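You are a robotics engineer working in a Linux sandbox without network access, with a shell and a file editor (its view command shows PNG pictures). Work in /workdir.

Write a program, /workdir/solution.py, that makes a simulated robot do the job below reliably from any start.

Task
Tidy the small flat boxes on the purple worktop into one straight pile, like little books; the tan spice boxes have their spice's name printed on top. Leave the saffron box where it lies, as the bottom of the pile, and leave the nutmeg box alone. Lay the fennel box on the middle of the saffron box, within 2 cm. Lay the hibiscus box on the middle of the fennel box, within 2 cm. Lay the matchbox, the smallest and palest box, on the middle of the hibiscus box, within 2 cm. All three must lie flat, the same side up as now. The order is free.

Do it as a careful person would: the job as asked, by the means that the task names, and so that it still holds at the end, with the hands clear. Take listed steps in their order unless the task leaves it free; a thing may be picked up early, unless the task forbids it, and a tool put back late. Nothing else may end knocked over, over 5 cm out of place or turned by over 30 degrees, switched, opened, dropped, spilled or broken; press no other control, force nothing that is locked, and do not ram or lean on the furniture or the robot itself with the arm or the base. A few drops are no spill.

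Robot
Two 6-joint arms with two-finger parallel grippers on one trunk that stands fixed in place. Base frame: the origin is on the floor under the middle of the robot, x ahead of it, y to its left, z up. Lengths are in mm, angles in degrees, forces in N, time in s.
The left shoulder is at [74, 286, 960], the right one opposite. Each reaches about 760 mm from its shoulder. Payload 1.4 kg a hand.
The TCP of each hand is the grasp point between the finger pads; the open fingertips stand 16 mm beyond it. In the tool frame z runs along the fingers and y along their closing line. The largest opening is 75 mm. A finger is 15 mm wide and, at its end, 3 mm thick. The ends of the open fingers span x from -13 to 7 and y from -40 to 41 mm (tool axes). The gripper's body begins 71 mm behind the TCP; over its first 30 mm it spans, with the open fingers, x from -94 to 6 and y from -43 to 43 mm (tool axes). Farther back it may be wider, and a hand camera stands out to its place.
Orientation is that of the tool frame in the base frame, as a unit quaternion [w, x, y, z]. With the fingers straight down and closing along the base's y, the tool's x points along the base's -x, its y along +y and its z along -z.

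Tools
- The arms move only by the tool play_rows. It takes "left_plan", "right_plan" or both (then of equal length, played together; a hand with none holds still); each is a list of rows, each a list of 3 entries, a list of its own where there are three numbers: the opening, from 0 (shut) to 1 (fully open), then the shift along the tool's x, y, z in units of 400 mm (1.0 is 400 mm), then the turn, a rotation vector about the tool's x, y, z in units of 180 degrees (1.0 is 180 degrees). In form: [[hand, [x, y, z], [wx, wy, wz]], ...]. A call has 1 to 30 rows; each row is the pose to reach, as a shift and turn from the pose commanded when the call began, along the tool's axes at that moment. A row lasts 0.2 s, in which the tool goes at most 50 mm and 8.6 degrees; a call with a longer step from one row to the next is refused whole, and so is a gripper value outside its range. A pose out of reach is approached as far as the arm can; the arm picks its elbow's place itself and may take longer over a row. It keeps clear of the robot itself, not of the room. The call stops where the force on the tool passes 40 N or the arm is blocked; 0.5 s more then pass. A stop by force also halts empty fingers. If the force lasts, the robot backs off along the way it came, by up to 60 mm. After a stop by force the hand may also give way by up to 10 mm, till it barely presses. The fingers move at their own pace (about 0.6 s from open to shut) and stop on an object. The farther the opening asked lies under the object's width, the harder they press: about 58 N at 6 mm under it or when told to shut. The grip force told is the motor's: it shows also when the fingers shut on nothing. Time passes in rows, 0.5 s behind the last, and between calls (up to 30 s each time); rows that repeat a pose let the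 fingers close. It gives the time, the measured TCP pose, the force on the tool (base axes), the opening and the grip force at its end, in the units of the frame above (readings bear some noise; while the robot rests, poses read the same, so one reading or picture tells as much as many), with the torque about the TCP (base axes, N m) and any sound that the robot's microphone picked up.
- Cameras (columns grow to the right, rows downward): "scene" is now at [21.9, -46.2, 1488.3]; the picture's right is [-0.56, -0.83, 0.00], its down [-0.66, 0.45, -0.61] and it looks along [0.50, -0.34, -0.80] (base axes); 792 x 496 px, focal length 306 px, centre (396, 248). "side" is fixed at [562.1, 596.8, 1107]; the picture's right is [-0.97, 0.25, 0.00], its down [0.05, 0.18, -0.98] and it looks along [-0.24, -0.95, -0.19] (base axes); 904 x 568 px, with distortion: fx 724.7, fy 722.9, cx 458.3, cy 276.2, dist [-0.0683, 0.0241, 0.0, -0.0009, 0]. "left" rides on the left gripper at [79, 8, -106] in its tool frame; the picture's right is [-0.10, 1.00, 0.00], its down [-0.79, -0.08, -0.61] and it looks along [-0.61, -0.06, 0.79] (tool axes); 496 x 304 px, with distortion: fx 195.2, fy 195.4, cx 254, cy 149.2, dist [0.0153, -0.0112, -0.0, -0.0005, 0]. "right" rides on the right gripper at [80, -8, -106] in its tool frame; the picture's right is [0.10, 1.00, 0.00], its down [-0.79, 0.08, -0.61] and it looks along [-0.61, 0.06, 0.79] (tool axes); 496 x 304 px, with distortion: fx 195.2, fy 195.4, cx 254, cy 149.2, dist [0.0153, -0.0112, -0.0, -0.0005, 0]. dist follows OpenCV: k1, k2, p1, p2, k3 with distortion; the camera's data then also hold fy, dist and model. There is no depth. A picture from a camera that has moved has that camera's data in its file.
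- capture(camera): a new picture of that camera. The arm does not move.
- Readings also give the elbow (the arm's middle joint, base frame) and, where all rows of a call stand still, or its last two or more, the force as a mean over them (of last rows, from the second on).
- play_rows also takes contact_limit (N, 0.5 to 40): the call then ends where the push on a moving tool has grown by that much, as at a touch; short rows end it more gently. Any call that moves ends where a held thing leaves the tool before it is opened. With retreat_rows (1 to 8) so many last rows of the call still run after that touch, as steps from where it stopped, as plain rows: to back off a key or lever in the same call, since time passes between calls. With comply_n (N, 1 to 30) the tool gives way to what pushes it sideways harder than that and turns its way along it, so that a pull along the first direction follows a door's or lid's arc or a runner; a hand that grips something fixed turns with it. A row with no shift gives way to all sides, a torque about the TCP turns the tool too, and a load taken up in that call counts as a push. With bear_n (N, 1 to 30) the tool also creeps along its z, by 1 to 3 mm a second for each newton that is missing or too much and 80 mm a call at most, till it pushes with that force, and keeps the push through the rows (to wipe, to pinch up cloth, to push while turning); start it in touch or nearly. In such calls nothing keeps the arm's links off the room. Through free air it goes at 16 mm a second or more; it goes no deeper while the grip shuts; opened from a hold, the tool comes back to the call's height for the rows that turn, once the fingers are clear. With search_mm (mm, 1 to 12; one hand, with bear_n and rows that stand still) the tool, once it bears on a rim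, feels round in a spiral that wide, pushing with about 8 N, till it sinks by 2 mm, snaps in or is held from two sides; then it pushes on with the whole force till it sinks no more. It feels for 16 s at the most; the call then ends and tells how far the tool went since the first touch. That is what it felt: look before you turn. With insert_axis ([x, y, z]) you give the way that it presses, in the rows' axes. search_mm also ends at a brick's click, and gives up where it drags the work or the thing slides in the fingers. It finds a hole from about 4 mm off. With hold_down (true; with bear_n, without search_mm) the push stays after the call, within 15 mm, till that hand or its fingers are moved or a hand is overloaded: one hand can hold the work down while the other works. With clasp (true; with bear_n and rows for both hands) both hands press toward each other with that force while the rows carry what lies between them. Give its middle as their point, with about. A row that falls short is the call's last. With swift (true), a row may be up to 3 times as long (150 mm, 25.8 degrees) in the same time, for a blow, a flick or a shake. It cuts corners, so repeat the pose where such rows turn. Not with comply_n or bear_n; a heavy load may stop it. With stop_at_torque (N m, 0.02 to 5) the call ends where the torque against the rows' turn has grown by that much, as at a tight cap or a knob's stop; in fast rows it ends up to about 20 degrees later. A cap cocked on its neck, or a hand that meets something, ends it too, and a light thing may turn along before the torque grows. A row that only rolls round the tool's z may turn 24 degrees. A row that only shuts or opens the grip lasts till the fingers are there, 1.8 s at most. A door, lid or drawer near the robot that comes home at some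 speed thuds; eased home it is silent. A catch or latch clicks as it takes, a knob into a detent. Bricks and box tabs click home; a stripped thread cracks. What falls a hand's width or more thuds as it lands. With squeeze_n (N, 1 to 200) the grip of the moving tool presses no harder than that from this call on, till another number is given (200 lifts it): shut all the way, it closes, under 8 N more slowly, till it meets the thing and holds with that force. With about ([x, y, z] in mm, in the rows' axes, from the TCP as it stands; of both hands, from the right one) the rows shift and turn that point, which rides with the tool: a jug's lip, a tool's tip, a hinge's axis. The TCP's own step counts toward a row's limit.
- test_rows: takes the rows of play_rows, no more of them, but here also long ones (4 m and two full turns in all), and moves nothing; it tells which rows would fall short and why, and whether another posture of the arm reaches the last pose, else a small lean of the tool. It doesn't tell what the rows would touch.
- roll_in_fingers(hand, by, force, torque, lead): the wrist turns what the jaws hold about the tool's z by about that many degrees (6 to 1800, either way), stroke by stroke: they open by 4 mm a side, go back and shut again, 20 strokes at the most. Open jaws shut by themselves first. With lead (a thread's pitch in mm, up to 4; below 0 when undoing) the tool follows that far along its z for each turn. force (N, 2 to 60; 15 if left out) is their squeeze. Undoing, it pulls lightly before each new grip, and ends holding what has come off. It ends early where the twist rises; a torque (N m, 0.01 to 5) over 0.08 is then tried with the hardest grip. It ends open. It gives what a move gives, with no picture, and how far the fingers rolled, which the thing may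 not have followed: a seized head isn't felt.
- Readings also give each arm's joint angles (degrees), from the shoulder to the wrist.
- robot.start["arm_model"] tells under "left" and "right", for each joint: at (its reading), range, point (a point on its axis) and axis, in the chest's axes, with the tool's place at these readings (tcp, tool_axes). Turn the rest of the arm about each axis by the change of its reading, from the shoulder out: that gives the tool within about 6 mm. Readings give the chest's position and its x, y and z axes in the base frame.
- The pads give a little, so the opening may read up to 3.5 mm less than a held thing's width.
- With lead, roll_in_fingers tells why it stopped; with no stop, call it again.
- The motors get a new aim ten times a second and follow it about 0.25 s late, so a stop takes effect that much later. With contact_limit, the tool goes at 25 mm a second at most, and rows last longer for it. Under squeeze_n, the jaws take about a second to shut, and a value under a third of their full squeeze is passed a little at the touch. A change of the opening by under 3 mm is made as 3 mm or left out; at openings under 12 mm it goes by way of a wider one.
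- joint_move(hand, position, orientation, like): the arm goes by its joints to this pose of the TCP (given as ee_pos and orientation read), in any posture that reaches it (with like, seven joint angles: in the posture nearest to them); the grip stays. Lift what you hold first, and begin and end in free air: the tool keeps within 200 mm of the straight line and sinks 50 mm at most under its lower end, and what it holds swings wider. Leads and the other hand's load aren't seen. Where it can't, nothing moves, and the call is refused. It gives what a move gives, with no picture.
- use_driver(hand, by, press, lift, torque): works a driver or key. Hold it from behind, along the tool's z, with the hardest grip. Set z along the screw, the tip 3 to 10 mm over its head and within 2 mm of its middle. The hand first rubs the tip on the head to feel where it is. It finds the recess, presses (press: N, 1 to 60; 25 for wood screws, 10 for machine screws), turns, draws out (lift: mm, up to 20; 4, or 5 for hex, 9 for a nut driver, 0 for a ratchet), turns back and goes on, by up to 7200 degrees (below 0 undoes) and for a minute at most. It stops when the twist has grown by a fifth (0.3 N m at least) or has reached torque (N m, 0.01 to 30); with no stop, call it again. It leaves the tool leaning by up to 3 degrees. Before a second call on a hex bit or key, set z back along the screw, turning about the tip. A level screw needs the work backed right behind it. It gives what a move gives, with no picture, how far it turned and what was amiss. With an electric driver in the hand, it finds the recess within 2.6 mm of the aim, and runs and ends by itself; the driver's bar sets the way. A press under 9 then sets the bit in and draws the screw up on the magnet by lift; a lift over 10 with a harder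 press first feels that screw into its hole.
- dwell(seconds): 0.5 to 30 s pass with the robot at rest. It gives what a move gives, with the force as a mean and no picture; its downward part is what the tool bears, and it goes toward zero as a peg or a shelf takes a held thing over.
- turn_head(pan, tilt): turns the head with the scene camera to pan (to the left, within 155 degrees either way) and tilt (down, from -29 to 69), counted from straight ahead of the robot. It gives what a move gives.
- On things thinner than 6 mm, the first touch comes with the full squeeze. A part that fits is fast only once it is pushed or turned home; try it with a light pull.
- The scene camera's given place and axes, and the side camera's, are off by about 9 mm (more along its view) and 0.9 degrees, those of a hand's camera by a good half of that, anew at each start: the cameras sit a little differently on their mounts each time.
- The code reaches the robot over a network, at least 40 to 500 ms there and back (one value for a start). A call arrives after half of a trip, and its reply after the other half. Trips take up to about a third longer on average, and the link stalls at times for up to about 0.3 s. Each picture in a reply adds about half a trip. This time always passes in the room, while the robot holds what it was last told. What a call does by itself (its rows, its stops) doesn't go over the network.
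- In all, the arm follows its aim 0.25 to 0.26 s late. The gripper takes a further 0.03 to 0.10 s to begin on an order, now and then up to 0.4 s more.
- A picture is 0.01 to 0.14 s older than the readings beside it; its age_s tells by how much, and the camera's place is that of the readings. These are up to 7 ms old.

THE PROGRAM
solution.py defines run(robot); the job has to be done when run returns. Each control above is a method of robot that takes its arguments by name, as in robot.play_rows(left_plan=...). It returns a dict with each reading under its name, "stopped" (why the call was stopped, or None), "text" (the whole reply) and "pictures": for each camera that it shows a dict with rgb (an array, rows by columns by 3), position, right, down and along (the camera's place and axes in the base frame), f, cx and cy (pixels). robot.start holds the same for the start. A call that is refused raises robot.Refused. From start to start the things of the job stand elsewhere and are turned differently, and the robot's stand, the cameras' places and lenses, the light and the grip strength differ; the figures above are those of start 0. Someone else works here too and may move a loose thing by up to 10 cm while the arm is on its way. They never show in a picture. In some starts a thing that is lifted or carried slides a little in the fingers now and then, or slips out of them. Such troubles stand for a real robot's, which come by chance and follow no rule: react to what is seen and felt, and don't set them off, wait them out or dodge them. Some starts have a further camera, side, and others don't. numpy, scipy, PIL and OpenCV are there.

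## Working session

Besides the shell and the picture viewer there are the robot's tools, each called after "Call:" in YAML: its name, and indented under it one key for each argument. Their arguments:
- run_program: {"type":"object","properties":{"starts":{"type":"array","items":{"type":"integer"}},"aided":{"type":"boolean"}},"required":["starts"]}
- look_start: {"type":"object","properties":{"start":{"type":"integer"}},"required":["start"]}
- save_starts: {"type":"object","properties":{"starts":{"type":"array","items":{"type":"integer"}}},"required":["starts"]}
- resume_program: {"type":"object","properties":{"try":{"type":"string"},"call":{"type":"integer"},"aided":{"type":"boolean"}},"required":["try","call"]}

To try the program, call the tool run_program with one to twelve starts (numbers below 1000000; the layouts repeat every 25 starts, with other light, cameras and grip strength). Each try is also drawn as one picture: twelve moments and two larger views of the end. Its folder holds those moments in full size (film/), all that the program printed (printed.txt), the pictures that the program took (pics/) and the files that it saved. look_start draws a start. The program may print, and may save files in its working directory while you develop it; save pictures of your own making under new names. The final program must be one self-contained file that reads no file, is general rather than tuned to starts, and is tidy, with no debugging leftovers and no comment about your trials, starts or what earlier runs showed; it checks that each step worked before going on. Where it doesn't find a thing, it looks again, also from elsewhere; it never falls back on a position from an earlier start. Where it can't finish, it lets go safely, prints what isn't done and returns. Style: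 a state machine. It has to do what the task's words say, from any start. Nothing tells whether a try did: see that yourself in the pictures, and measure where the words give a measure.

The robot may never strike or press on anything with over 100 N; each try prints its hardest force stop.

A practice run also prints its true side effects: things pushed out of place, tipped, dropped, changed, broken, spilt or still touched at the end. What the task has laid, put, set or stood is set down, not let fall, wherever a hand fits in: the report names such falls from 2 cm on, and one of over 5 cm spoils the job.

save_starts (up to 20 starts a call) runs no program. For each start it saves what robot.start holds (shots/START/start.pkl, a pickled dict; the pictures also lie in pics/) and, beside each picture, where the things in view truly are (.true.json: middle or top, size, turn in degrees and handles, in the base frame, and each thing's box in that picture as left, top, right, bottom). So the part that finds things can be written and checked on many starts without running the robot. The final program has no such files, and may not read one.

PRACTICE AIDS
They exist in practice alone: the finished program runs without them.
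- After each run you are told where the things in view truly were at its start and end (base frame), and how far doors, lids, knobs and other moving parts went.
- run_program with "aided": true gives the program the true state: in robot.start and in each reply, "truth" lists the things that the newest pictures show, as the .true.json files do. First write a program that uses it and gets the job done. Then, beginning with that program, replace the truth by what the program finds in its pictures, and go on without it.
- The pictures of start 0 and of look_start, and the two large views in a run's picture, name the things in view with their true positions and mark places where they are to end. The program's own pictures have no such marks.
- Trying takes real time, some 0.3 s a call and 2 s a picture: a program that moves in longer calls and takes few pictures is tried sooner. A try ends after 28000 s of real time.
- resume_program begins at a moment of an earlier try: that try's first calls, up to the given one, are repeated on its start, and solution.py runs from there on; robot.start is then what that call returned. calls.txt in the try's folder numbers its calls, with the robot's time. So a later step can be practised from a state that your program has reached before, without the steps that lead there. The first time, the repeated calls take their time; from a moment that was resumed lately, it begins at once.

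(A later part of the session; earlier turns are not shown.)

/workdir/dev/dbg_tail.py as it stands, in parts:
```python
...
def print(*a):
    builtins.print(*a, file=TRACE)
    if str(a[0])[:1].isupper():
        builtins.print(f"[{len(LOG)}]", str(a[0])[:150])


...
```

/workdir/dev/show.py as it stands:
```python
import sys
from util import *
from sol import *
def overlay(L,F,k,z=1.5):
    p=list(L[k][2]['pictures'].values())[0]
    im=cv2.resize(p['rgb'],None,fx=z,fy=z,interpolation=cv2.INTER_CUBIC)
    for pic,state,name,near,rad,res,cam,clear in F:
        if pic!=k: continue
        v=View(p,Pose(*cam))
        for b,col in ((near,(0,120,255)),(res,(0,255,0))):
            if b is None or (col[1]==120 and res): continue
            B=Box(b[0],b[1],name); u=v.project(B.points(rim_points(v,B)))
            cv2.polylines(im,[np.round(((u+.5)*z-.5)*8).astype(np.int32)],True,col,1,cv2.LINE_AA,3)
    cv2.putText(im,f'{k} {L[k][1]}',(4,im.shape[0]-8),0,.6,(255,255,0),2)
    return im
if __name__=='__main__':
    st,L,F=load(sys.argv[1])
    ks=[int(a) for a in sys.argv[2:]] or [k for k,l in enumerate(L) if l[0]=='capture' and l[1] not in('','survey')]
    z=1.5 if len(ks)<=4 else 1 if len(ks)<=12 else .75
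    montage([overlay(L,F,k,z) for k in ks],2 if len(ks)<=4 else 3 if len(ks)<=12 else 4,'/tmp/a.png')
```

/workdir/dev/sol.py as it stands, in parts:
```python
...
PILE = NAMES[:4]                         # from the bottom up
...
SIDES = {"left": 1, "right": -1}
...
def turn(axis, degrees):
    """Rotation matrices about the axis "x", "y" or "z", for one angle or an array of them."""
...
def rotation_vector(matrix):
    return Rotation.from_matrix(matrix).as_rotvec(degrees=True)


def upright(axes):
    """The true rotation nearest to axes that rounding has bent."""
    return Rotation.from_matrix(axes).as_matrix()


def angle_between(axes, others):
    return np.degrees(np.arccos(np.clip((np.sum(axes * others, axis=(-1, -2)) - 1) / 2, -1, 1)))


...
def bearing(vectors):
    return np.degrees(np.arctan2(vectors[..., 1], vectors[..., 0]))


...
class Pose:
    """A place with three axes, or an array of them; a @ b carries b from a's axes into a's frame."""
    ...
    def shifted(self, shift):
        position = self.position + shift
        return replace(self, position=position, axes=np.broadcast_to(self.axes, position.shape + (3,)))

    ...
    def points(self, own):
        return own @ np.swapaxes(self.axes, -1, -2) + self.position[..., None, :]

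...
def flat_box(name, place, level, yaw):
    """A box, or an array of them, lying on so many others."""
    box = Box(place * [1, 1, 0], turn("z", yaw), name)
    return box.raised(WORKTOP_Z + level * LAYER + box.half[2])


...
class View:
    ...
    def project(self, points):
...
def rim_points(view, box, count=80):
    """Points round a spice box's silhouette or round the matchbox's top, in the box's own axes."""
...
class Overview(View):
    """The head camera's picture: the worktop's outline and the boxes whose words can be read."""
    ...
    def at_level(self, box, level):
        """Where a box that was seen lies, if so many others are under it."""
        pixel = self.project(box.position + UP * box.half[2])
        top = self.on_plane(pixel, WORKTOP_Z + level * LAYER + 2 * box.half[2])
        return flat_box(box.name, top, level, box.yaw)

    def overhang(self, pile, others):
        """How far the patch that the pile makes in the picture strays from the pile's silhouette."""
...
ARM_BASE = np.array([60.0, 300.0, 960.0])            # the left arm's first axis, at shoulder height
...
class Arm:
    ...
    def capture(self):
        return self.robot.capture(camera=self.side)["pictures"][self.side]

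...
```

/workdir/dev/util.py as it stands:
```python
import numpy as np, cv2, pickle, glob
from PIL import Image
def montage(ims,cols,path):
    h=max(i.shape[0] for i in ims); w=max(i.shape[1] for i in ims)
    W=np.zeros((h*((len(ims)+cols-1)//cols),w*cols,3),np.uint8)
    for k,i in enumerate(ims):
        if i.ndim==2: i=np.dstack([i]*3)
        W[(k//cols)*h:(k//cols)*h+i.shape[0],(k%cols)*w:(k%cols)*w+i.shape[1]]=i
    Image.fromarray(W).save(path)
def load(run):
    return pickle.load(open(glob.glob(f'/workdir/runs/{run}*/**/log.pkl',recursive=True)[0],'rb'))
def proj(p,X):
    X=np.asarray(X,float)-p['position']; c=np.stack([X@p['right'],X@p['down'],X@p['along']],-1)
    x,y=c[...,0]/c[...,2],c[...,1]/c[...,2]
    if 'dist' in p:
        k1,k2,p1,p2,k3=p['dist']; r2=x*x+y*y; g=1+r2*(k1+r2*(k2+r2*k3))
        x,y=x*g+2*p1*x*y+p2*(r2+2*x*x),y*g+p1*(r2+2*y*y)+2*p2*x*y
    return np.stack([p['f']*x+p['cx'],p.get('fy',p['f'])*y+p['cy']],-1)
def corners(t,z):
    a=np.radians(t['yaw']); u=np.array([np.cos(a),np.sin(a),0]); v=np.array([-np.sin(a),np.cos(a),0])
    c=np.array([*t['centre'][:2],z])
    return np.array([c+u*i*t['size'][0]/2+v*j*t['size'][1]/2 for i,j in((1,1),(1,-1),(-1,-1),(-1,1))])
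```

```bash
cd /workdir/dev; grep -h overhang ../runs/009_*/trace.txt | tr '\n' ' '; echo; awk '/== check/{c++} c>=3' ../runs/009_start1/trace.txt | sed -n 1,110p | cut -c1-200
```

```text
  overhang 7.9   overhang 9.1   overhang 13.6   overhang 2.6   overhang 5.1   overhang 7.6   overhang 4.6   overhang 10.3   overhang 10.3   overhang 10.1   overhang 3.7   overhang 3.6   overhang 5.1   overhang 5.4   overhang 8.5   overhang 13.0   overhang 25.0   overhang 25.0   overhang 25.0   overhang 19.5   overhang 19.5   overhang 19.5   overhang 19.5   overhang 19.5   overhang 5.0   overhang 7.9   overhang 12.6 
== check t=147.9
      find matc pic 101 score 0.95 rim 0.99 in tool [12.2 -0.1 53.8] vs expected [ 3.9 -0.  -0.5] yaw -0.1 tilt 1.2
The matchbox lies 4 mm from the middle of the hibiscus box.
== survey t=147.9
    103 t152 l n16 hand [253.6 440.1 999.2] [29.6  0.1 -0.1] lag [ 2.6 -0.1 -0.4] [-0.2 -0.2 -0.3] m [ 17.6 213.2] w 74.7 F [3.2, 1.2, 1.5] 
   matchbox [577.9 259.4 880. ] 163.4 0.94
   nutmeg box [642.1 159.3 833. ] -89.2 0.86
== choose t=153.7
  overhang 13.6
The matchbox does not lie right: it is laid anew.
  PLAN matchbox left cost 7.3 w 36.0 pick [571.4 261.4 893.7] [-16.6  25.    0. ] in box [ 6.8  0.  13.7] [180.  25.   0.] -> SPOT [580. 300. 832.] 0
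== approach t=153.7
    106 t160 l n16 hand [568.1 263.8 952.5] [-15.6  24.9   0.1] lag [-0.7  2.3  3.4] [-0.  -0.2  0.7] m [ 18.2 214.1] w 74.7 F [-12.7, 1.5, -4.5] 
      find matc pic 106 score 0.96 rim 1.00 in tool [17.9 -5.1 71.3] vs expected [-3.2  3.2  0.1] yaw -0.5 tilt 1.4
      corr [0.4 4.7 5.5] [ 0.3 -2.   0.1] hand [566.8 266.4 952.5] [-15.2  23.8   1.1] mount [-7.5 -4.7 -2.3]
      find nutm pic 106 score 0.97 rim 0.91 in tool [-42.1 -86.2 148.7] vs expected [-0.2 -2.1 -1. ] yaw -0.1 tilt 0.2
  PLAN matchbox left cost 5.5 w 36.0 pick [571.4 261.4 893.7] [-16.6  25.    0. ] in box [ 6.8  0.  13.7] [180.  25.   0.] -> SPOT [580. 300. 832.] 0
== grip t=159.9
    108 t163 l n 1 hand [567.7 265.4 953.2] [-15.2  24.    0.9] lag [0.1 1.5 3.8] [-0.1 -0.3  0.6] m [ 21.6 214.1] w 50.8 F [-7.0, 1.2, -2.1] 
    109 t165 l n 3 hand [572.  261.9 929.4] [-16.4  24.9   0.3] lag [0.8 2.1 4.5] [ 0.2 -0.3  0.7] m [ 24.2 212.4] w 50.8 F [2.3, -0.3, 1.2] 
    110 t166 l n 4 hand [570.3 261.1 908.9] [-16.9  24.6  -0.2] lag [-0.2  1.9  1.8] [0.1 0.1 0.5] m [ 32.9 212.2] w 50.8 F [3.5, -0.3, 0.8] 
      find matc pic 110 score 0.93 rim 0.97 in tool [ 4.   0.9 29.6] vs expected [-0.6 -0.3 -0.1] yaw 0.2 tilt 0.3
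      corr [-0.1  4.7  5.6] [ 0.1 -1.8 -0.1] hand [569.5 261.2 908.6] [-17.1  24.4  -0.2] mount [-7.5 -4.7 -2.3]
    112 t168 l n 3 hand [571.5 261.1 894.6] [-17.   25.   -0.2] lag [-0.4  1.7  2.3] [0.2 0.2 0.1] m [ 41.  212.4] w 50.8 F [-1.2, 0.2, 0.3] 
      find matc pic 112 score 0.92 rim 0.95 in tool [-0.2  0.9 15.4] vs expected [ 0.5 -0.6  0.6] yaw 0.0 tilt 0.4
      corr [0.2 4.1 5.1] [-0.3 -1.8 -0.1] hand [571.2 260.7 893.8] [-17.1  25.2  -0.5] mount [-7.5 -4.7 -2.3]
    114 t171 l n 1 hand [571.8 260.  893.9] [-17.1  25.1  -0.7] lag [-0.4  1.2  2.1] [ 0.1  0.2 -0. ] m [ 45.9 213.1] w 35.3 F [-3.2, 0.6, -0.3] 
== lift t=170.7
    115 t172 l n 3 hand [571.3 259.8 917.3] [-17.   24.8  -0.8] lag [-0.9  1.  -4.5] [0.1 0.5 0.1] m [ 34.6 213.1] w 35.3 F [-1.7, -0.3, -2.3] 
    116 t173 l n 2 hand [571.5 259.7 921. ] [-17.   24.9  -0.8] lag [-1.2  0.7 -7.4] [0.1 0.8 0.2] m [ 32.8 212.9] w 35.3 F [-1.2, 0.0, -2.4] 
      find matc pic 116 score 0.88 rim 0.98 in tool [-0.2 -0.3 15.5] vs expected [-0.8  1.6 -0.1] yaw -0.2 tilt 0.4
== carry t=173.3
      TRUTH fennel box [579.0, 256.0, 849.0] -> [587.0, 263.0, 849.0] yaw -12.0 tilt 1
      TRUTH hibiscus box [577.0, 255.0, 865.0] -> [586.0, 263.0, 865.0] yaw -12.0 tilt 2
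    118 t176 l n 5 hand [579.8 290.1 892.4] [-1.4 27.9 -2.1] lag [ 5.  -9.5 13.7] [-1.5 -1.9 -1. ] m [ 35.5 215.5] w 35.3 F [8.1, -2.2, 5.3] 
== set_down t=175.6
      find matc pic 118 score 0.84 rim 1.00 in tool [-0.6 -0.3 16.1] vs expected [-0.6  0.1 -0.3] yaw -0.0 tilt 2.4
      TRUTH fennel box [587.0, 264.0, 849.0] -> [590.0, 265.0, 849.0] yaw -12.0 tilt 2
      TRUTH saffron box [578.0, 253.0, 833.0] -> [580.0, 254.0, 834.0] yaw -17.0 tilt 2
      TRUTH hibiscus box [586.0, 263.0, 865.0] -> [590.0, 266.0, 865.0] yaw -12.0 tilt 2
    120 t178 l n 7 hand [585.2 294.7 888.5] [-0.6 31.4 -1.6] lag [ 17.8 -15.1  41.5] [-3.  -5.7 -1.4] m [ 55.5 235.4] w 35.6 F [-1.9, -0.6, 9.2] 
      TRUTH fennel box [590.0, 265.0, 849.0] -> [594.0, 267.0, 849.0] yaw -12.0 tilt 3
      TRUTH hibiscus box [590.0, 266.0, 865.0] -> [595.0, 269.0, 864.0] yaw -12.0 tilt 3
    121 t180 l n 7 hand [591.3 298.  885.7] [-0.1 33.4 -0.7] lag [ 37.1 -17.4  71.2] [ -3.8 -11.5  -1.3] m [ 70.4 235.4] w 35.6 F [-1.7, -1.7, 17.6] 
      TRUTH fennel box [594.0, 267.0, 849.0] -> [600.0, 269.0, 848.0] yaw -11.0 tilt 3
      TRUTH saffron box [581.0, 255.0, 834.0] -> [584.0, 255.0, 833.0] yaw -17.0 tilt 2
      TRUTH hibiscus box [595.0, 269.0, 864.0] -> [603.0, 271.0, 864.0] yaw -12.0 tilt 3
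    122 t183 l n 8 hand [598.4 300.1 883.2] [ 0.  33.7 -0.2] lag [ 63.4 -17.6 100.4] [ -4.  -17.6  -1.2] m [ 74. 235.] w 35.6 F [-8.5, -1.2, 24.0] 
      TRUTH fennel box [600.0, 269.0, 848.0] -> [604.0, 270.0, 848.0] yaw -11.0 tilt 2
      TRUTH saffron box [584.0, 255.0, 833.0] -> [586.0, 256.0, 833.0] yaw -17.0 tilt 2
      TRUTH hibiscus box [603.0, 271.0, 864.0] -> [607.0, 271.0, 864.0] yaw -11.0 tilt 2
    123 t184 l n 3 hand [601.2 301.  878.1] [ 0.2 34.3 -0.2] lag [ 69.2 -16.9 105.3] [ -3.9 -18.2  -1.1] m [ 75.1 234.9] w 35.6 F [-5.9, -1.8, 24.8] 
      TRUTH fennel box [604.0, 270.0, 848.0] -> [608.0, 270.0, 848.0] yaw -10.0 tilt 2
      TRUTH saffron box [586.0, 256.0, 833.0] -> [588.0, 256.0, 833.0] yaw -16.0 tilt 1
      TRUTH hibiscus box [607.0, 271.0, 864.0] -> [613.0, 272.0, 863.0] yaw -11.0 tilt 2
    124 t186 l n 3 hand [605.2 301.2 874.8] [ 0.2 36.  -0.2] lag [ 76.2 -16.2 112. ] [ -3.9 -19.9  -1.1] m [ 79.3 235. ] w 35.6 F [-6.2, 0.4, 25.6] 
      TRUTH fennel box [608.0, 270.0, 848.0] -> [614.0, 270.0, 848.0] yaw -10.0 tilt 2
      TRUTH saffron box [588.0, 256.0, 833.0] -> [590.0, 256.0, 833.0] yaw -16.0 tilt 1
      TRUTH hibiscus box [613.0, 272.0, 863.0] -> [619.0, 272.0, 863.0] yaw -10.0 tilt 2
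    125 t187 l n 3 hand [610.9 301.4 873.5] [ 0.2 37.8 -0.2] lag [ 84.9 -15.3 120.7] [ -3.9 -21.7  -1.2] m [ 83.3 235.1] w 35.6 F [-8.2, 0.2, 28.0] 
      TRUTH fennel box [614.0, 270.0, 848.0] -> [588.0, 239.0, 848.0] yaw -2.0 tilt 33
      TRUTH saffron box [590.0, 256.0, 833.0] -> [570.0, 206.0, 833.0] yaw -2.0 tilt 0
      TRUTH hibiscus box [619.0, 272.0, 863.0] -> [537.0, 288.0, 844.0] yaw -2.0 tilt 22
      TRUTH nutmeg box [640.0, 155.0, 833.0] -> [641.0, 140.0, 833.0] yaw -79.0 tilt 0
    126 t193 l n24 hand [533.2 318.8 876.3] [ 1.6 18.3  3.9] lag [7.2 2.1 5.8] [ 0.1 -2.1  0.7] m [ 62.2 235.2] w 35.6 F [-1.3, 1.1, 0.1] 
SET_DOWN: the matchbox meets nothing where it should come to rest
== recover t=192.7
    127 t194 l n 1 hand [533.1 318.8 876.1] [ 1.6 18.2  3.9] lag [7.1 2.1 5.6] [ 0.1 -2.   0.7] m [ 62.2 235.2] w 35.6 F [-4.3, -0.1, 0.2] 
      TRUTH matchbox [537.0, 317.0, 863.0] -> [528.0, 317.0, 870.0] yaw -177.0 tilt 21
    128 t195 l n 2 hand [525.2 318.6 884.2] [ 1.4 16.   4. ] lag [-0.8  1.9 -1.3] [0.1 0.2 0.7] m [ 57.1 235.2] w 35.6 F [-6.1, -0.2, -1.7] 
      TRUTH matchbox [528.0, 317.0, 870.0] -> [534.0, 316.0, 873.0] yaw -178.0 tilt 20
    129 t196 l n 3 hand [530.2 317.6 887. ] [ 1.5 17.1  3.7] lag [-3.7  0.7 -5.4] [-0.2  1.2  0.7] m [ 56.2 235.2] w 35.6 F [-0.7, -0.1, -0.7] 
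== carry t=196.2
    130 t198 l n 5 hand [571.4 265.7 917.5] [-16.7  27.4   0.5] lag [-2.6  4.4 -6.9] [0.2 1.3 0.9] m [ 46.9 211.4] w 35.6 F [4.9, 0.2, -0.2] 
== set_down t=198.0
      find matc pic 130 NONE r=25
    132 t200 l n 3 hand [572.6 260.9 912.6] [-17.5  28.2   0.2] lag [-1.   3.2 -2.3] [0.2 0.6 0.2] m [ 48.  211.6] w 35.6 F [-1.2, -0.2, 0.0] 
    133 t201 l n 2 hand [570.4 260.2 905.8] [-17.1  27.9   0.1] lag [-0.9  1.4 -0.5] [-0.   0.4 -0.1] m [ 52.7 212.7] w 35.6 F [5.8, 0.8, 1.4] 
    134 t202 l n 1 hand [570.6 261.2 902.8] [-17.   27.9   0. ] lag [-0.6  0.6  0.3] [-0.2  0.1 -0.3] m [ 54.8 213.3] w 35.6 F [4.2, -0.7, 0.8] 
    135 t203 l n 2 hand [570.4 260.6 897.8] [-16.9  28.    0. ] lag [-0.6 -0.5  4.1] [-0.3  0.  -0.1] m [ 56.5 213.1] w 35.6 F [-6.8, 0.6, -0.2] 
    136 t204 l n 1 hand [570.5 261.9 894. ] [-16.8  28.1   0.1] lag [-0.5 -0.2  4.3] [-0.2 -0.1 -0. ] m [ 59.7 212.9] w 35.6 F [1.2, 1.4, 1.2] 
    137 t205 l n 1 hand [571.1 262.1 891.7] [-16.7  28.4   0.1] lag [ 0.3 -0.1  6. ] [-0.3 -0.5  0.1] m [ 61.3 212.9] w 35.6 F [7.0, 0.2, 1.8] 
    138 t206 l n 1 hand [569.7 261.8 887. ] [-16.8  28.2   0. ] lag [-0.6 -0.3  5.3] [-0.3 -0.2 -0. ] m [ 63.1 212.9] w 35.6 F [1.3, 0.1, 1.6] 
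    139 t207 l n 1 hand [570.6 261.9 885. ] [-16.8  28.4   0.2] lag [-0.1 -0.4  7.3] [-0.3 -0.5 -0. ] m [ 64.  212.9] w 35.6 F [0.6, -0.9, 2.2] 
    140 t208 l n 1 hand [571.  262.  882.9] [-16.8  28.7   0.2] lag [ 0.5 -0.3  9.2] [-0.3 -0.7 -0. ] m [ 65.5 212.9] w 35.6 F [1.1, -0.5, 2.0] 
      TRUTH fennel box [588.0, 240.0, 847.0] -> [589.0, 242.0, 847.0] yaw -1.0 tilt 23
      TRUTH hibiscus box [536.0, 288.0, 844.0] -> [537.0, 291.0, 844.0] yaw -3.0 tilt 23
    141 t209 l n 1 hand [571.7 261.6 880.5] [-16.7  29.    0.4] lag [ 1.7 -0.7 10.8] [-0.2 -1.   0. ] m [ 67.2 212.9] w 35.6 F [1.0, 0.8, 2.9] 
      TRUTH fennel box [589.0, 242.0, 847.0] -> [592.0, 243.0, 846.0] yaw -1.0 tilt 23
      TRUTH hibiscus box [537.0, 291.0, 844.0] -> [540.0, 292.0, 844.0] yaw -3.0 tilt 22
    142 t210 l n 1 hand [574.4 262.5 879.5] [-16.6  29.8   0.6] lag [ 5.3 -0.1 13.8] [-0.3 -1.9  0.1] m [ 69.4 212.8] w 35.6 F [4.3, -0.3, 3.8] 
    143 t212 l n 3 hand [573.1 262.6 880.3] [-16.6  29.3   0.5] lag [ 4.  -0.   3.8] [-0.2 -1.4  0.1] m [ 66.  212.8] w 35.6 F [-9.4, -0.3, -1.2] 
== release t=211.7
      TRUTH hibiscus box [540.0, 293.0, 844.0] -> [540.0, 298.0, 842.0] yaw 2.0 tilt 18
      TRUTH matchbox [579.0, 257.0, 870.0] -> [579.0, 263.0, 865.0] yaw 167.0 tilt 3
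    144 t213 l n 1 hand [570.3 263.  879.7] [-16.6  28.5   0.3] lag [1.2 0.4 3.2] [-0.2 -0.6  0.1] m [ 66.  212.8] w 50.5 F [-3.4, -0.1, -0.2] 
    145 t215 l n 5 hand [566.6 263.2 910.6] [-16.7  26.8   0. ] lag [ -2.5   0.6 -10.9] [0.1 1.2 0.1] m [ 49.4 212.8] w 50.5 F [0.0, 0.7, -2.0] 
    146 t216 l n 3 hand [570.1 262.6 925.5] [-16.7  28.4   0.1] lag [ -2.7   0.2 -10.1] [-0.   1.3  0.1] m [ 47.4 212.9] w 50.5 F [-3.1, 0.6, -4.1] 
    147 t217 l n 1 hand [570.9 262.3 927.9] [-16.6  29.    0.3] lag [-1.9 -0.1 -7.7] [-0.   0.7  0.1] m [ 47.4 212.9] w 74.7 F [4.1, 0.0, 0.7] 
== survey t=217.2
    148 t221 l n16 hand [ 254.2  440.6 1007.5] [29.4  0.7 -0.6] lag [ 2.3  0.5 -0.2] [-0.2 -0.2 -0.4] m [ 15.7 213. ] w 74.7 F [-0.8, -2.2, -1.6] 
   matchbox [580.  266.9 864. ] 167.9 0.93
   nutmeg box [643.1 144.3 833. ] -77.8 0.89
   saffron box [570.3 210.1 833. ] -2.1 0.78
== choose t=222.6
  PLAN matchbox left cost 7.8 w 36.0 pick [573.4 268.7 877.7] [-15.1  25.    0. ] in box [ 6.8 -0.4 13.7] [177.  25.   0.] -> SPOT [580. 360. 832.] 30
== approach t=222.6
    151 t230 l n16 hand [569.7 270.7 937.3] [-14.2  24.7   0.2] lag [-1.5  2.6  4.3] [0.1 0.  0.5] m [ 16.5 215.6] w 74.7 F [-8.0, 0.3, -1.7] 
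      find matc pic 151 score 0.97 rim 0.97 in tool [21.3 -3.4 69. ] vs expected [2.  1.7 1.4] yaw 0.3 tilt 2.9
      corr [1.7 8.9 3.2] [-3.1 -2.4 -0.4] hand [570.9 275.8 935.2] [-14.5  25.9  -2.3] mount [-7.5 -4.3 -2.2]
```

```bash
cd /workdir/dev; cat > t_over.py <<'E'
import sys
from util import *
from sol import *
from t_head import heads
np.set_printoptions(precision=1,suppress=True,linewidth=200)
ims=[]
for arg in sys.argv[1:]:
    run,ks=arg.split(':'); ks=[int(k) for k in ks.split(',')]
    st,L,F=load(run)
    truth={t['name']:t for t in st['truth'] if 'size' in t}
    for k,l in enumerate(L):
        for t in l[2].get('truth',[]) or []:
            if 'size' in t: truth[t['name']]=t
        if k not in ks: continue
        p=l[2]['pictures']['scene']; ov=Overview(p)
        name=[n for n in PILE if n in ov.boxes][0]; lv=PILE.index(name)
        top=ov.at_level(ov.boxes[name],lv)
        T=[flat_box(n,np.array(truth[n]['centre']),i,truth[n]['yaw']) for i,n in enumerate(PILE[:lv+1])]
        d=top.position-T[-1].position
        pile=[b.shifted(d) for b in T[::-1]]
        print(run,k,name,'overhang with true offsets %.1f'%ov.overhang(pile,[ov.at_level(b,0) for n,b in ov.boxes.items() if n!=name]),[ (b.position-T[0].position)[:2] for b in T[1:]])
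        u=ov.project(pile[0].position).astype(int); z=5
        im=cv2.resize(p['rgb'],None,fx=z,fy=z,interpolation=cv2.INTER_CUBIC)
        m=cv2.resize(ov.patches,None,fx=z,fy=z,interpolation=cv2.INTER_NEAREST)
        im[(m-cv2.erode(m,np.ones((3,3))))>0]=(0,255,255)
        for B in pile:
            q=ov.project(B.points(rim_points(ov,B)))
            cv2.polylines(im,[np.round(((q+.5)*z-.5)*8).astype(np.int32)],True,(0,255,0),1,cv2.LINE_AA,3)
        ims.append(im[(u[1]-30)*z:(u[1]+45)*z,(u[0]-45)*z:(u[0]+45)*z])
montage(ims,3,'/tmp/a.png')
E
python3 t_over.py 009_start1:35,67,104 009_start6:141 009_start8:129 009_start14:152
```

```text
009_start1 35 fennel box overhang with true offsets 4.4 [array([0., 4.])]
009_start1 67 hibiscus box overhang with true offsets 6.1 [array([0., 4.]), array([-2.,  2.])]
009_start1 104 matchbox overhang with true offsets 6.0 [array([1., 3.]), array([-1.,  2.]), array([0., 3.])]
009_start6 141 matchbox overhang with true offsets 5.7 [array([-1., -6.]), array([-4., -5.]), array([ -7., -13.])]
009_start8 129 matchbox overhang with true offsets 4.9 [array([0., 2.]), array([0., 4.]), array([0., 6.])]
009_start14 152 matchbox overhang with true offsets 4.4 [array([0., 6.]), array([2., 1.]), array([-11.,   0.])]
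```

View /tmp/a.png

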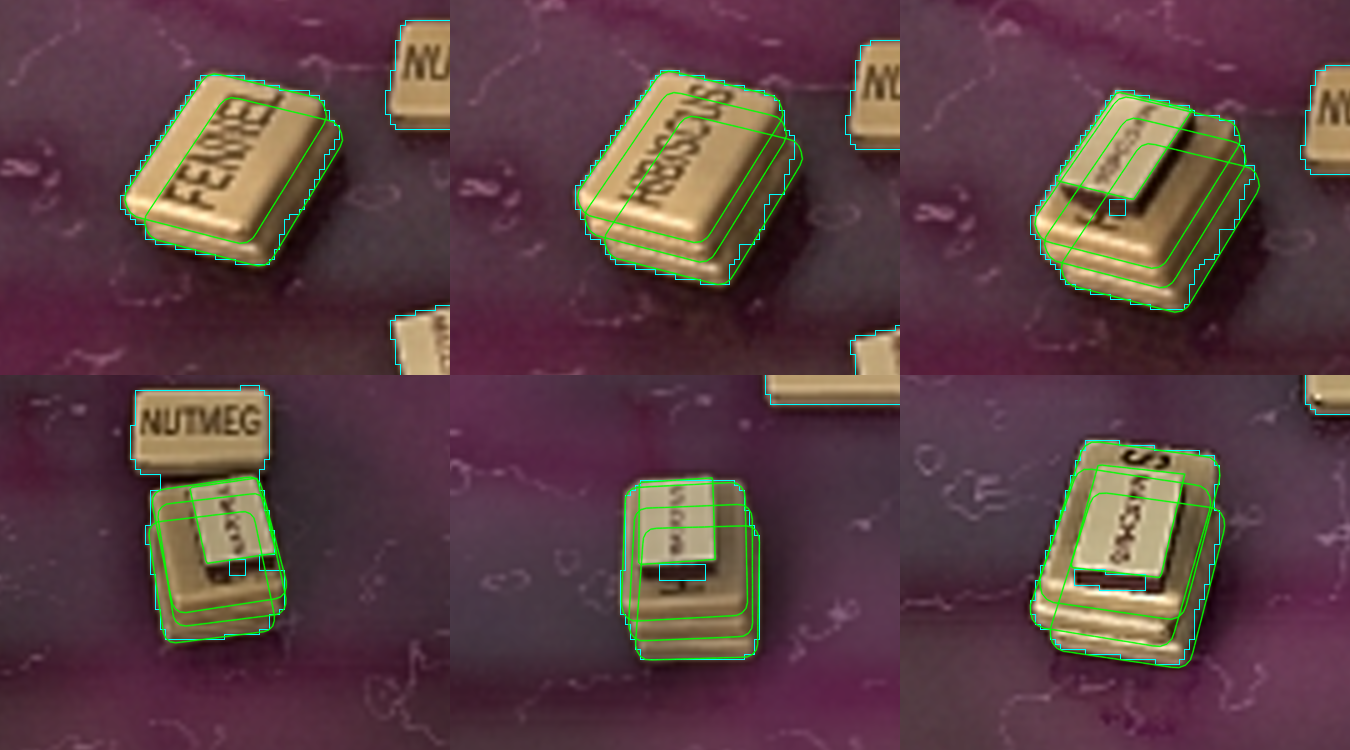

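```bash
cd /workdir/dev; cat > t_err.py <<'E'
import sys
from util import *
from sol import *
np.set_printoptions(precision=1,suppress=True,linewidth=200)
for run in sys.argv[1:]:
    st,L,F=load(run)
    truth={t['name']:t for t in st['truth'] if 'size' in t}
    J={s:[np.array(st[s+'_joint angles'])] for s in SIDES}; R={}; Fo={}
    last={s:np.zeros(7) for s in SIDES}
    for k,l in enumerate(L):
        for t in l[2].get('truth',[]) or []:
            if 'size' in t: truth[t['name']]=t
        for s in SIDES:
            if s+'_joint angles' in l[2]:
                j=np.array(l[2][s+'_joint angles']); d=j-J[s][-1]; J[s].append(j)
                last[s]=np.where(np.abs(d)>0.15,d,last[s])
                w,x,y,z=l[2][s+'_orientation']; R[s]=Pose(np.array(l[2][s+'_ee_pos']),Rotation.from_quat([x,y,z,w]).as_matrix()); Fo[s]=np.array(l[2][s+'_contact_force'])
        if l[0]!='capture' or l[3]['camera']=='scene': continue
        s=l[3]['camera']; done=False
        for pic,state,name,near,rad,res,cam,clear in F:
            if pic!=k or not res or name not in truth or done: continue
            t=truth[name]
            if state in('lift','aim','set_down') and rad==25: continue
            B=Pose(np.array(t['centre']),turn('z',t['yaw'])); S=Pose(res[0],upright(res[1]))
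            H=B@S.inverse
            if angle_between(H.axes,R[s].axes)>90: H=B@Pose(np.zeros(3),turn('z',180))@S.inverse
            M=R[s]@S
            base=ARM_BASE*[1,SIDES[s],1]; Q=turn('z',bearing(R[s].position-base))
            print(run[4:],k,s[0],f'{state:8}',name[:4],'err rad/tan/z',(H.position-R[s].position)@Q,'rot',rotation_vector(H.axes@R[s].axes.T)@Q,'last',last[s][[0,1,3,4,5,6]],'Ftan %.1f'%(Fo[s]@Q[:,1]),'j',J[s][-1][[0,5,6]].round())
            done=True
        if k>150: break
E
python3 t_err.py 009_start6 009_start14 | cut -c1-190
```

```text
start6 6 r approach fenn err rad/tan/z [-10.7 -10.  -13.7] rot [2.9 2.8 1.5] last [ 41.6  58.1 -65.4 -14.6 -34.2 -27.3] Ftan 1.1 j [ 13.  56. -56.]
start6 19 r approach fenn err rad/tan/z [-7.6 -3.9 -8.2] rot [0.3 2.  0.3] last [ 43.3  64.6 -70.1  -6.2 -28.1 115.4] Ftan 2.4 j [  8.  62. 110.]
start6 23 r grip     fenn err rad/tan/z [-2.3 -3.8 -7.7] rot [0.4 2.5 0.2] last [43.3 -1.8  5.2 -3.8 -0.6  0.6] Ftan -3.7 j [  8.  61. 110.]
start6 25 r grip     fenn err rad/tan/z [-1.4 -3.1 -7.2] rot [0.4 3.  0.3] last [43.3 -2.1  8.1 -7.4 -0.6  0.6] Ftan -2.6 j [  8.  61. 110.]
start6 49 r approach fenn err rad/tan/z [-2.  -8.9 -1.7] rot [-0.6  3.4  1.3] last [ 71.9  41.3 -31.2  -8.   38.7 103. ] Ftan -1.4 j [ 33. 126.  95.]
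start6 53 r grip     fenn err rad/tan/z [-2.4 -8.7 -1.2] rot [-0.5  3.6  1.1] last [ 0.3  0.6  2.2 -2.8 -0.7  0.6] Ftan 0.8 j [ 33. 125.  97.]
start6 55 r grip     fenn err rad/tan/z [-2.  -8.6 -1. ] rot [-0.8  3.4  1.3] last [ 0.3  1.4  2.7 -4.2 -0.7  0.6] Ftan -2.5 j [ 33. 125.  97.]
start6 61 r aim      saff err rad/tan/z [-0.9 -4.2 -8.4] rot [-1.4  3.3  1.5] last [ -4.7   6.4 -15.3 -30.  -23.2 -78.7] Ftan 0.3 j [ 29. 101.  18.]
start6 73 r check    fenn err rad/tan/z [-2.7 -8.4 -8.2] rot [-1.6  4.   0.8] last [ 0.2 -0.5 -0.4  0.2  0.4  5.7] Ftan -1.0 j [ 36. 105.  23.]
start6 78 l approach hibi err rad/tan/z [-4.3  5.6  5.9] rot [-2.8  0.3  4.2] last [ 38.3  43.1 -37.8  -9.6 -34.7 -79.9] Ftan 0.1 j [  3.  55. -85.]
start6 82 l grip     hibi err rad/tan/z [-4.1  5.3  4.6] rot [-2.9 -0.1  4.5] last [ 0.2  0.5  1.  -2.5  1.2 -0.2] Ftan -0.1 j [  6.  58. -88.]
start6 84 l grip     hibi err rad/tan/z [-4.2  4.9  4.2] rot [-3.  -0.   4.6] last [ 0.2  0.5  2.  -1.   1.2 -0.2] Ftan 0.6 j [  6.  58. -88.]
start6 86 l grip     hibi err rad/tan/z [-4.   5.2  4.7] rot [-2.8  0.   4.6] last [ 0.2  0.2 -1.7  1.6  1.2 -0.2] Ftan -1.6 j [  6.  58. -88.]
start6 88 l grip     hibi err rad/tan/z [-4.   4.3  4.4] rot [-3.   0.   4.3] last [ 0.2  0.4  2.9 -4.2  1.2 -0.2] Ftan -0.0 j [  6.  58. -88.]
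start6 90 l grip     hibi err rad/tan/z [-4.   4.9  4.6] rot [-2.8 -0.1  4.3] last [ 0.2  0.2  1.  -0.7  1.2 -0.2] Ftan -1.7 j [  6.  58. -88.]
start6 96 l aim      fenn err rad/tan/z [-1.7  1.5  0.7] rot [-5.  -1.5  1.5] last [ 19.2   3.3 -10.3 -24.8  48.3 111.6] Ftan 1.3 j [ 25. 106.  24.]
start6 107 l check    hibi err rad/tan/z [-4.1  0.3 -1.9] rot [-5.5 -2.3  2.8] last [ 10.    2.1 -14.2  11.8   0.2   0.3] Ftan 0.0 j [ 36. 116.  36.]
start6 112 r approach matc err rad/tan/z [-4.3 -9.3 -6.2] rot [ 0.9  2.5 -1.1] last [ 78.5  40.6 -32.3 -33.1 -26.1 -44.7] Ftan -0.3 j [ 40.  61. -52.]
start6 116 r grip     matc err rad/tan/z [ -5.1 -10.1  -4.7] rot [ 0.4  2.4 -1. ] last [ 0.4  1.   1.9 -2.9 -0.2 -0.8] Ftan 0.1 j [ 40.  61. -56.]
start6 118 r grip     matc err rad/tan/z [ -5.9 -10.9  -3.8] rot [ 0.2  2.6 -0.8] last [ 0.4  0.8  3.8 -4.8 -0.2 -0.8] Ftan 1.7 j [ 40.  60. -55.]
start6 124 r aim      hibi err rad/tan/z [-1.7 -2.8 -6.9] rot [-1.2  2.2 -0.6] last [-11.9   2.6 -14.3  -4.1  37.8  69.5] Ftan 0.5 j [28. 98. 14.]
start6 138 r check    matc err rad/tan/z [-3.6 -7.5 -5.4] rot [-0.8  3.8 -1.2] last [  0.8   0.7 -11.3  10.2   1.2   1.1] Ftan -0.6 j [ 35. 102.  20.]
start6 143 r approach matc err rad/tan/z [-3.4 -8.5 -6.8] rot [-0.3  4.6  0.2] last [ 71.7  49.1 -58.3 -26.6  13.3  27.8] Ftan -1.5 j [ 34. 102.  20.]
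start6 147 r grip     matc err rad/tan/z [ -1.9  -9.1 -10.3] rot [-0.5  4.4 -0.1] last [ 0.2 -1.7  5.1 -4.7  0.3  0.7] Ftan 0.7 j [ 35. 104.  20.]
start6 149 r grip     matc err rad/tan/z [-2.9 -9.1 -9.1] rot [-0.1  4.4  0.6] last [ 0.2 -0.6  4.8 -4.4  0.3  0.7] Ftan -0.9 j [ 35. 104.  20.]
start14 6 r approach fenn err rad/tan/z [-1.2  0.2 -0.1] rot [ 2.  -0.9 -0. ] last [ 50.   25.5  -9.8  -6.1  38.  142.5] Ftan -0.1 j [ 12. 129. 105.]
start14 8 r approach fenn err rad/tan/z [-0.1 -0.3  2.5] rot [ 1.9 -1.1  0.2] last [-17.   -5.6   6.1 -10.  -30.8 -19.7] Ftan 0.2 j [-5. 98. 85.]
start14 12 r grip     fenn err rad/tan/z [-0.1  0.1  2.7] rot [ 1.7 -1.1  0.1] last [-0.3  1.5  1.8 -2.8 -0.6 -0.2] Ftan -0.3 j [-5. 96. 85.]
start14 14 r grip     fenn err rad/tan/z [-0.3  0.4  2.8] rot [ 1.6 -1.2  0. ] last [-0.3  1.5  2.2 -3.8 -0.6 -0.2] Ftan 1.1 j [-5. 96. 85.]
start14 46 r approach fenn err rad/tan/z [-2.2  1.9 -1.1] rot [ 1.8 -0.5  0.3] last [ 67.5  24.9  -4.7 -16.9  39.1  97.1] Ftan 0.0 j [ 32. 130.  93.]
start14 50 r grip     fenn err rad/tan/z [-2.5  2.5 -0.8] rot [ 1.6 -0.7  0.2] last [67.5  1.7  1.2 -2.2  0.5  0.4] Ftan 0.7 j [ 32. 132.  94.]
start14 52 r grip     fenn err rad/tan/z [-2.8  2.3 -0.9] rot [ 1.3 -0.4  0.3] last [67.5  1.3  2.4 -3.9  0.5  0.4] Ftan 1.1 j [ 32. 132.  93.]
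start14 58 r aim      saff err rad/tan/z [ 0.1 -0.3 -1.5] rot [ 0.7 -0.2  1.1] last [  8.6  16.5 -33.1 -16.6 -11.5 -50.9] Ftan -1.5 j [ 41. 120.  42.]
start14 74 r check    fenn err rad/tan/z [-1.1  0.1 -2.4] rot [0.6 0.7 1.1] last [ 0.2 -0.2 -3.   1.4  0.4  0.2] Ftan 0.2 j [ 47. 123.  48.]
start14 79 l approach hibi err rad/tan/z [-4.8 -0.7  5. ] rot [-1.3 -3.1  5.4] last [ 49.1  43.2 -40.1  -8.5 -19.1 -69.1] Ftan 1.1 j [ 14.  71. -74.]
start14 83 l grip     hibi err rad/tan/z [-4.5  0.2  4.1] rot [-1.1 -3.1  5.7] last [ 0.3  0.6  1.9 -2.4  0.5 -6.5] Ftan 0.1 j [ 14.  72. -81.]
start14 85 l grip     hibi err rad/tan/z [-4.5  0.5  4.2] rot [-1.1 -3.2  5.6] last [ 0.3  0.5  3.7 -4.2  0.5 -6.5] Ftan 0.3 j [ 14.  72. -81.]
start14 91 l aim      fenn err rad/tan/z [-4.5 -3.3  2.3] rot [-2.4 -4.2  5.2] last [  2.    7.2 -20.2  -3.6  19.6  82.8] Ftan 0.7 j [16. 92.  2.]
start14 105 l check    hibi err rad/tan/z [-1.2 -7.2  4. ] rot [-2.9 -5.1  5.3] last [  0.2   2.1 -13.1  12.1  -0.2   0.2] Ftan -0.5 j [28. 97. 14.]
start14 110 r approach matc err rad/tan/z [10.5  3.1  0.9] rot [ 0.4 -0.8 -1.7] last [ 61.5  46.6 -44.  -17.5   0.2   2.6] Ftan -0.5 j [24. 90. -3.]
start14 122 r approach matc err rad/tan/z [-2.3 -0.6  2.8] rot [ 0.2 -0.3  0.7] last [ 59.7  35.1 -22.1 -53.4   1.9   4.6] Ftan 0.0 j [26. 91.  1.]
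start14 126 r grip     matc err rad/tan/z [-3.   0.9  2.7] rot [ 0.5 -0.4  1.1] last [-0.2  0.3  3.2 -4.6 -0.4  4.6] Ftan 0.6 j [26. 91.  1.]
start14 128 r grip     matc err rad/tan/z [-2.5  0.5  2.8] rot [ 0.6 -0.4  1.7] last [-0.2  1.8  0.5 -1.7  0.3  0.2] Ftan 1.3 j [26. 91.  1.]
start14 130 r grip     matc err rad/tan/z [-3.3 -0.9  2.9] rot [-0.  -0.5  1.1] last [ 0.2  0.6  0.5 -0.5  0.7  0.4] Ftan -1.0 j [26. 92.  2.]
start14 136 r aim      hibi err rad/tan/z [-1.2 -0.1 -0.7] rot [ 0.3 -0.3  0.3] last [ 15.3  15.4 -40.3  32.8  26.1  42.7] Ftan -2.7 j [ 41. 118.  44.]
start14 149 r check    matc err rad/tan/z [-0.8  1.9 -0.7] rot [1.2 0.4 0.8] last [  0.3  -0.2 -16.2  13.6  -0.5   0.3] Ftan 0.1 j [ 47. 121.  50.]
```

```bash
cd /workdir/dev; awk '/== aim/{c++} c>=3' ../runs/009_start14/trace.txt | sed -n 1,30p | cut -c1-190; grep -E "pic (6|10|37|110|114) " ../runs/009_start6/trace.txt ../runs/009_start14/trace.txt | cut -c1-200; python3 - <<'E'
from show import *
ims=[]
for run,ks in (('009_start6',(6,10)),('009_start14',(37,110,114))):
    st,L,F=load(run); ims+=[overlay(L,F,k,1.2) for k in ks]
montage(ims,3,'/tmp/a.png')
E
```

```text
== aim t=212.3
      find matc pic 136 score 0.89 rim 0.50 in tool [-3.8 -0.4 17.1] vs expected [-3.5 -0.2 -1.1] yaw 0.2 tilt 0.4
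      find hibi pic 136 score 0.97 rim 0.84 in tool [55.2 23.  33.7] vs expected [-0.9  0.5  3.5] yaw 1.2 tilt 0.5
      corr [5.7 1.2 0.5] [0.3 0.  0.1] hand [537.8  39.7 924.6] [-10.1  41.2   5. ] mount [-1.9 -2.7  4.3]
    138 t214 r n 3 hand [509.2  73.2 917.4] [-9.5 40.4  4.2] lag [-1.2  1.7  6.6] [ 0.5 -0.1  0.5] m [ 14.9 138.3] w 35.5 F [2.1, 2.2, 1.9] 
== set_down t=214.0
      find matc pic 138 score 0.80 rim 0.55 in tool [-12.2   0.5  28.4] vs expected [-13.8  -0.6  -3.2] yaw -0.4 tilt 1.4
    140 t216 r n 3 hand [497.8  73.4 908.7] [-9.2 39.1  1.9] lag [-0.   0.9  4.7] [ 0.4 -0.2  0.4] m [ 14.1 137.1] w 35.5 F [-4.4, -6.1, -1.3] 
    141 t216 r n 1 hand [496.3  74.7 906.1] [-9.2 39.1  1.9] lag [-0.2  1.3  5.5] [ 0.1 -0.2  0.4] m [ 16.2 136.8] w 35.5 F [0.7, 1.3, 1.1] 
    142 t217 r n 2 hand [497.7  73.8 894.2] [-9.6 39.5  1.9] lag [1.  0.7 3.6] [ 0.1 -0.6 -0. ] m [ 17.8 136.8] w 35.5 F [5.4, 5.6, 3.4] 
    143 t219 r n 1 hand [499.2  73.4 893.8] [-9.8 40.   2.3] lag [ 3.4 -0.1  7.2] [ 0.3 -1.1 -0.3] m [ 20.9 136.6] w 35.5 F [6.9, 8.3, 4.0] 
    144 t220 r n 1 hand [497.5  75.1 893.4] [-9.7 40.3  2.3] lag [ 3.5  1.  10.8] [ 0.3 -1.4 -0.2] m [ 22.8 136.2] w 35.5 F [-7.4, -8.8, -1.8] 
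    145 t220 r n 1 hand [497.7  75.5 893.3] [-9.6 40.5  2.5] lag [ 4.4  2.  14.7] [ 0.5 -1.7 -0.1] m [ 24.8 136.2] w 35.5 F [7.1, 8.7, 5.3] 
    146 t222 r n 3 hand [494.5  73.3 894.7] [-9.5 39.6  2. ] lag [ 1.2 -0.2  4.4] [ 0.2 -0.7  0. ] m [ 21.3 136.2] w 35.5 F [3.9, 3.9, 1.2] 
== release t=222.1
    147 t224 r n 1 hand [494.9  72.8 894.6] [-9.6 39.6  2.1] lag [ 1.6 -0.7  4.3] [ 0.2 -0.7 -0.1] m [ 21.3 136.2] w 50.7 F [-0.6, 0.2, -0.3] 
    148 t225 r n 5 hand [492.9  72.4 940.5] [-9.6 39.2  1.9] lag [-0.4 -1.1  5.2] [ 0.1 -0.3 -0. ] m [  5.5 136.2] w 50.7 F [-7.8, -9.7, -2.0] 
    149 t227 r n 1 hand [493.5  71.5 941.1] [-9.6 39.3  1.9] lag [ 0.2 -2.   5.8] [ 0.1 -0.4 -0. ] m [  5.5 136.2] w 74.5 F [0.0, 0.1, 0.0] 
== check t=227.1
      find matc pic 149 score 0.95 rim 0.99 in tool [21.1 -1.2 59.5] vs expected [-8.6 -3.5  0.1] yaw 1.4 tilt 1.1
The matchbox lies 9 mm from the middle of the hibiscus box.
== survey t=227.1
    151 t233 r n26 hand [ 252.8 -438.4  995.7] [-29.8   0.1  -0.5] lag [ 3.  -0.1  0. ] [-0.3 -0.2  0. ] m [  6.3 136.5] w 74.5 F [3.4, -1.9, 0.6] 
   matchbox [511.3  71.7 880. ] 172.3 0.86
   nutmeg box [648.8 -39.3 833. ] -90.1 0.79
== choose t=234.4
  overhang 10.1
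The pile is done.
../runs/009_start6/trace.txt:      find fenn pic 6 score 0.64 rim 0.61 in tool [14.9 -1.5 55.5] vs expected [-4.8  2.1 14.4] yaw -2.2 tilt 4.1
../runs/009_start6/trace.txt:      find nutm pic 6 NONE r=45
../runs/009_start6/trace.txt:      find saff pic 6 NONE r=45
../runs/009_start6/trace.txt:      find fenn pic 10 NONE r=15
../runs/009_start14/trace.txt:      find fenn pic 6 score 0.98 rim 1.00 in tool [27.  -9.5 68.2] vs expected [ 4.  -7.5 -0.6] yaw -0.5 tilt 2.0
../runs/009_start14/trace.txt:      find fenn pic 37 NONE r=55
../runs/009_start14/trace.txt:      find matc pic 110 score 0.97 rim 0.99 in tool [-6.  -0.1 80.7] vs expected [-21.3  -4.5  -2.6] yaw 0.5 tilt 0.9
../runs/009_start14/trace.txt:      find hibi pic 110 NONE r=45
../runs/009_start14/trace.txt:      find nutm pic 110 score 0.96 rim 1.00 in tool [-117.   -12.4  113. ] vs expected [ 14.2 -21.8  -0.8] yaw 0.6 tilt 0.4
../runs/009_start14/trace.txt:      find matc pic 114 NONE r=15
```

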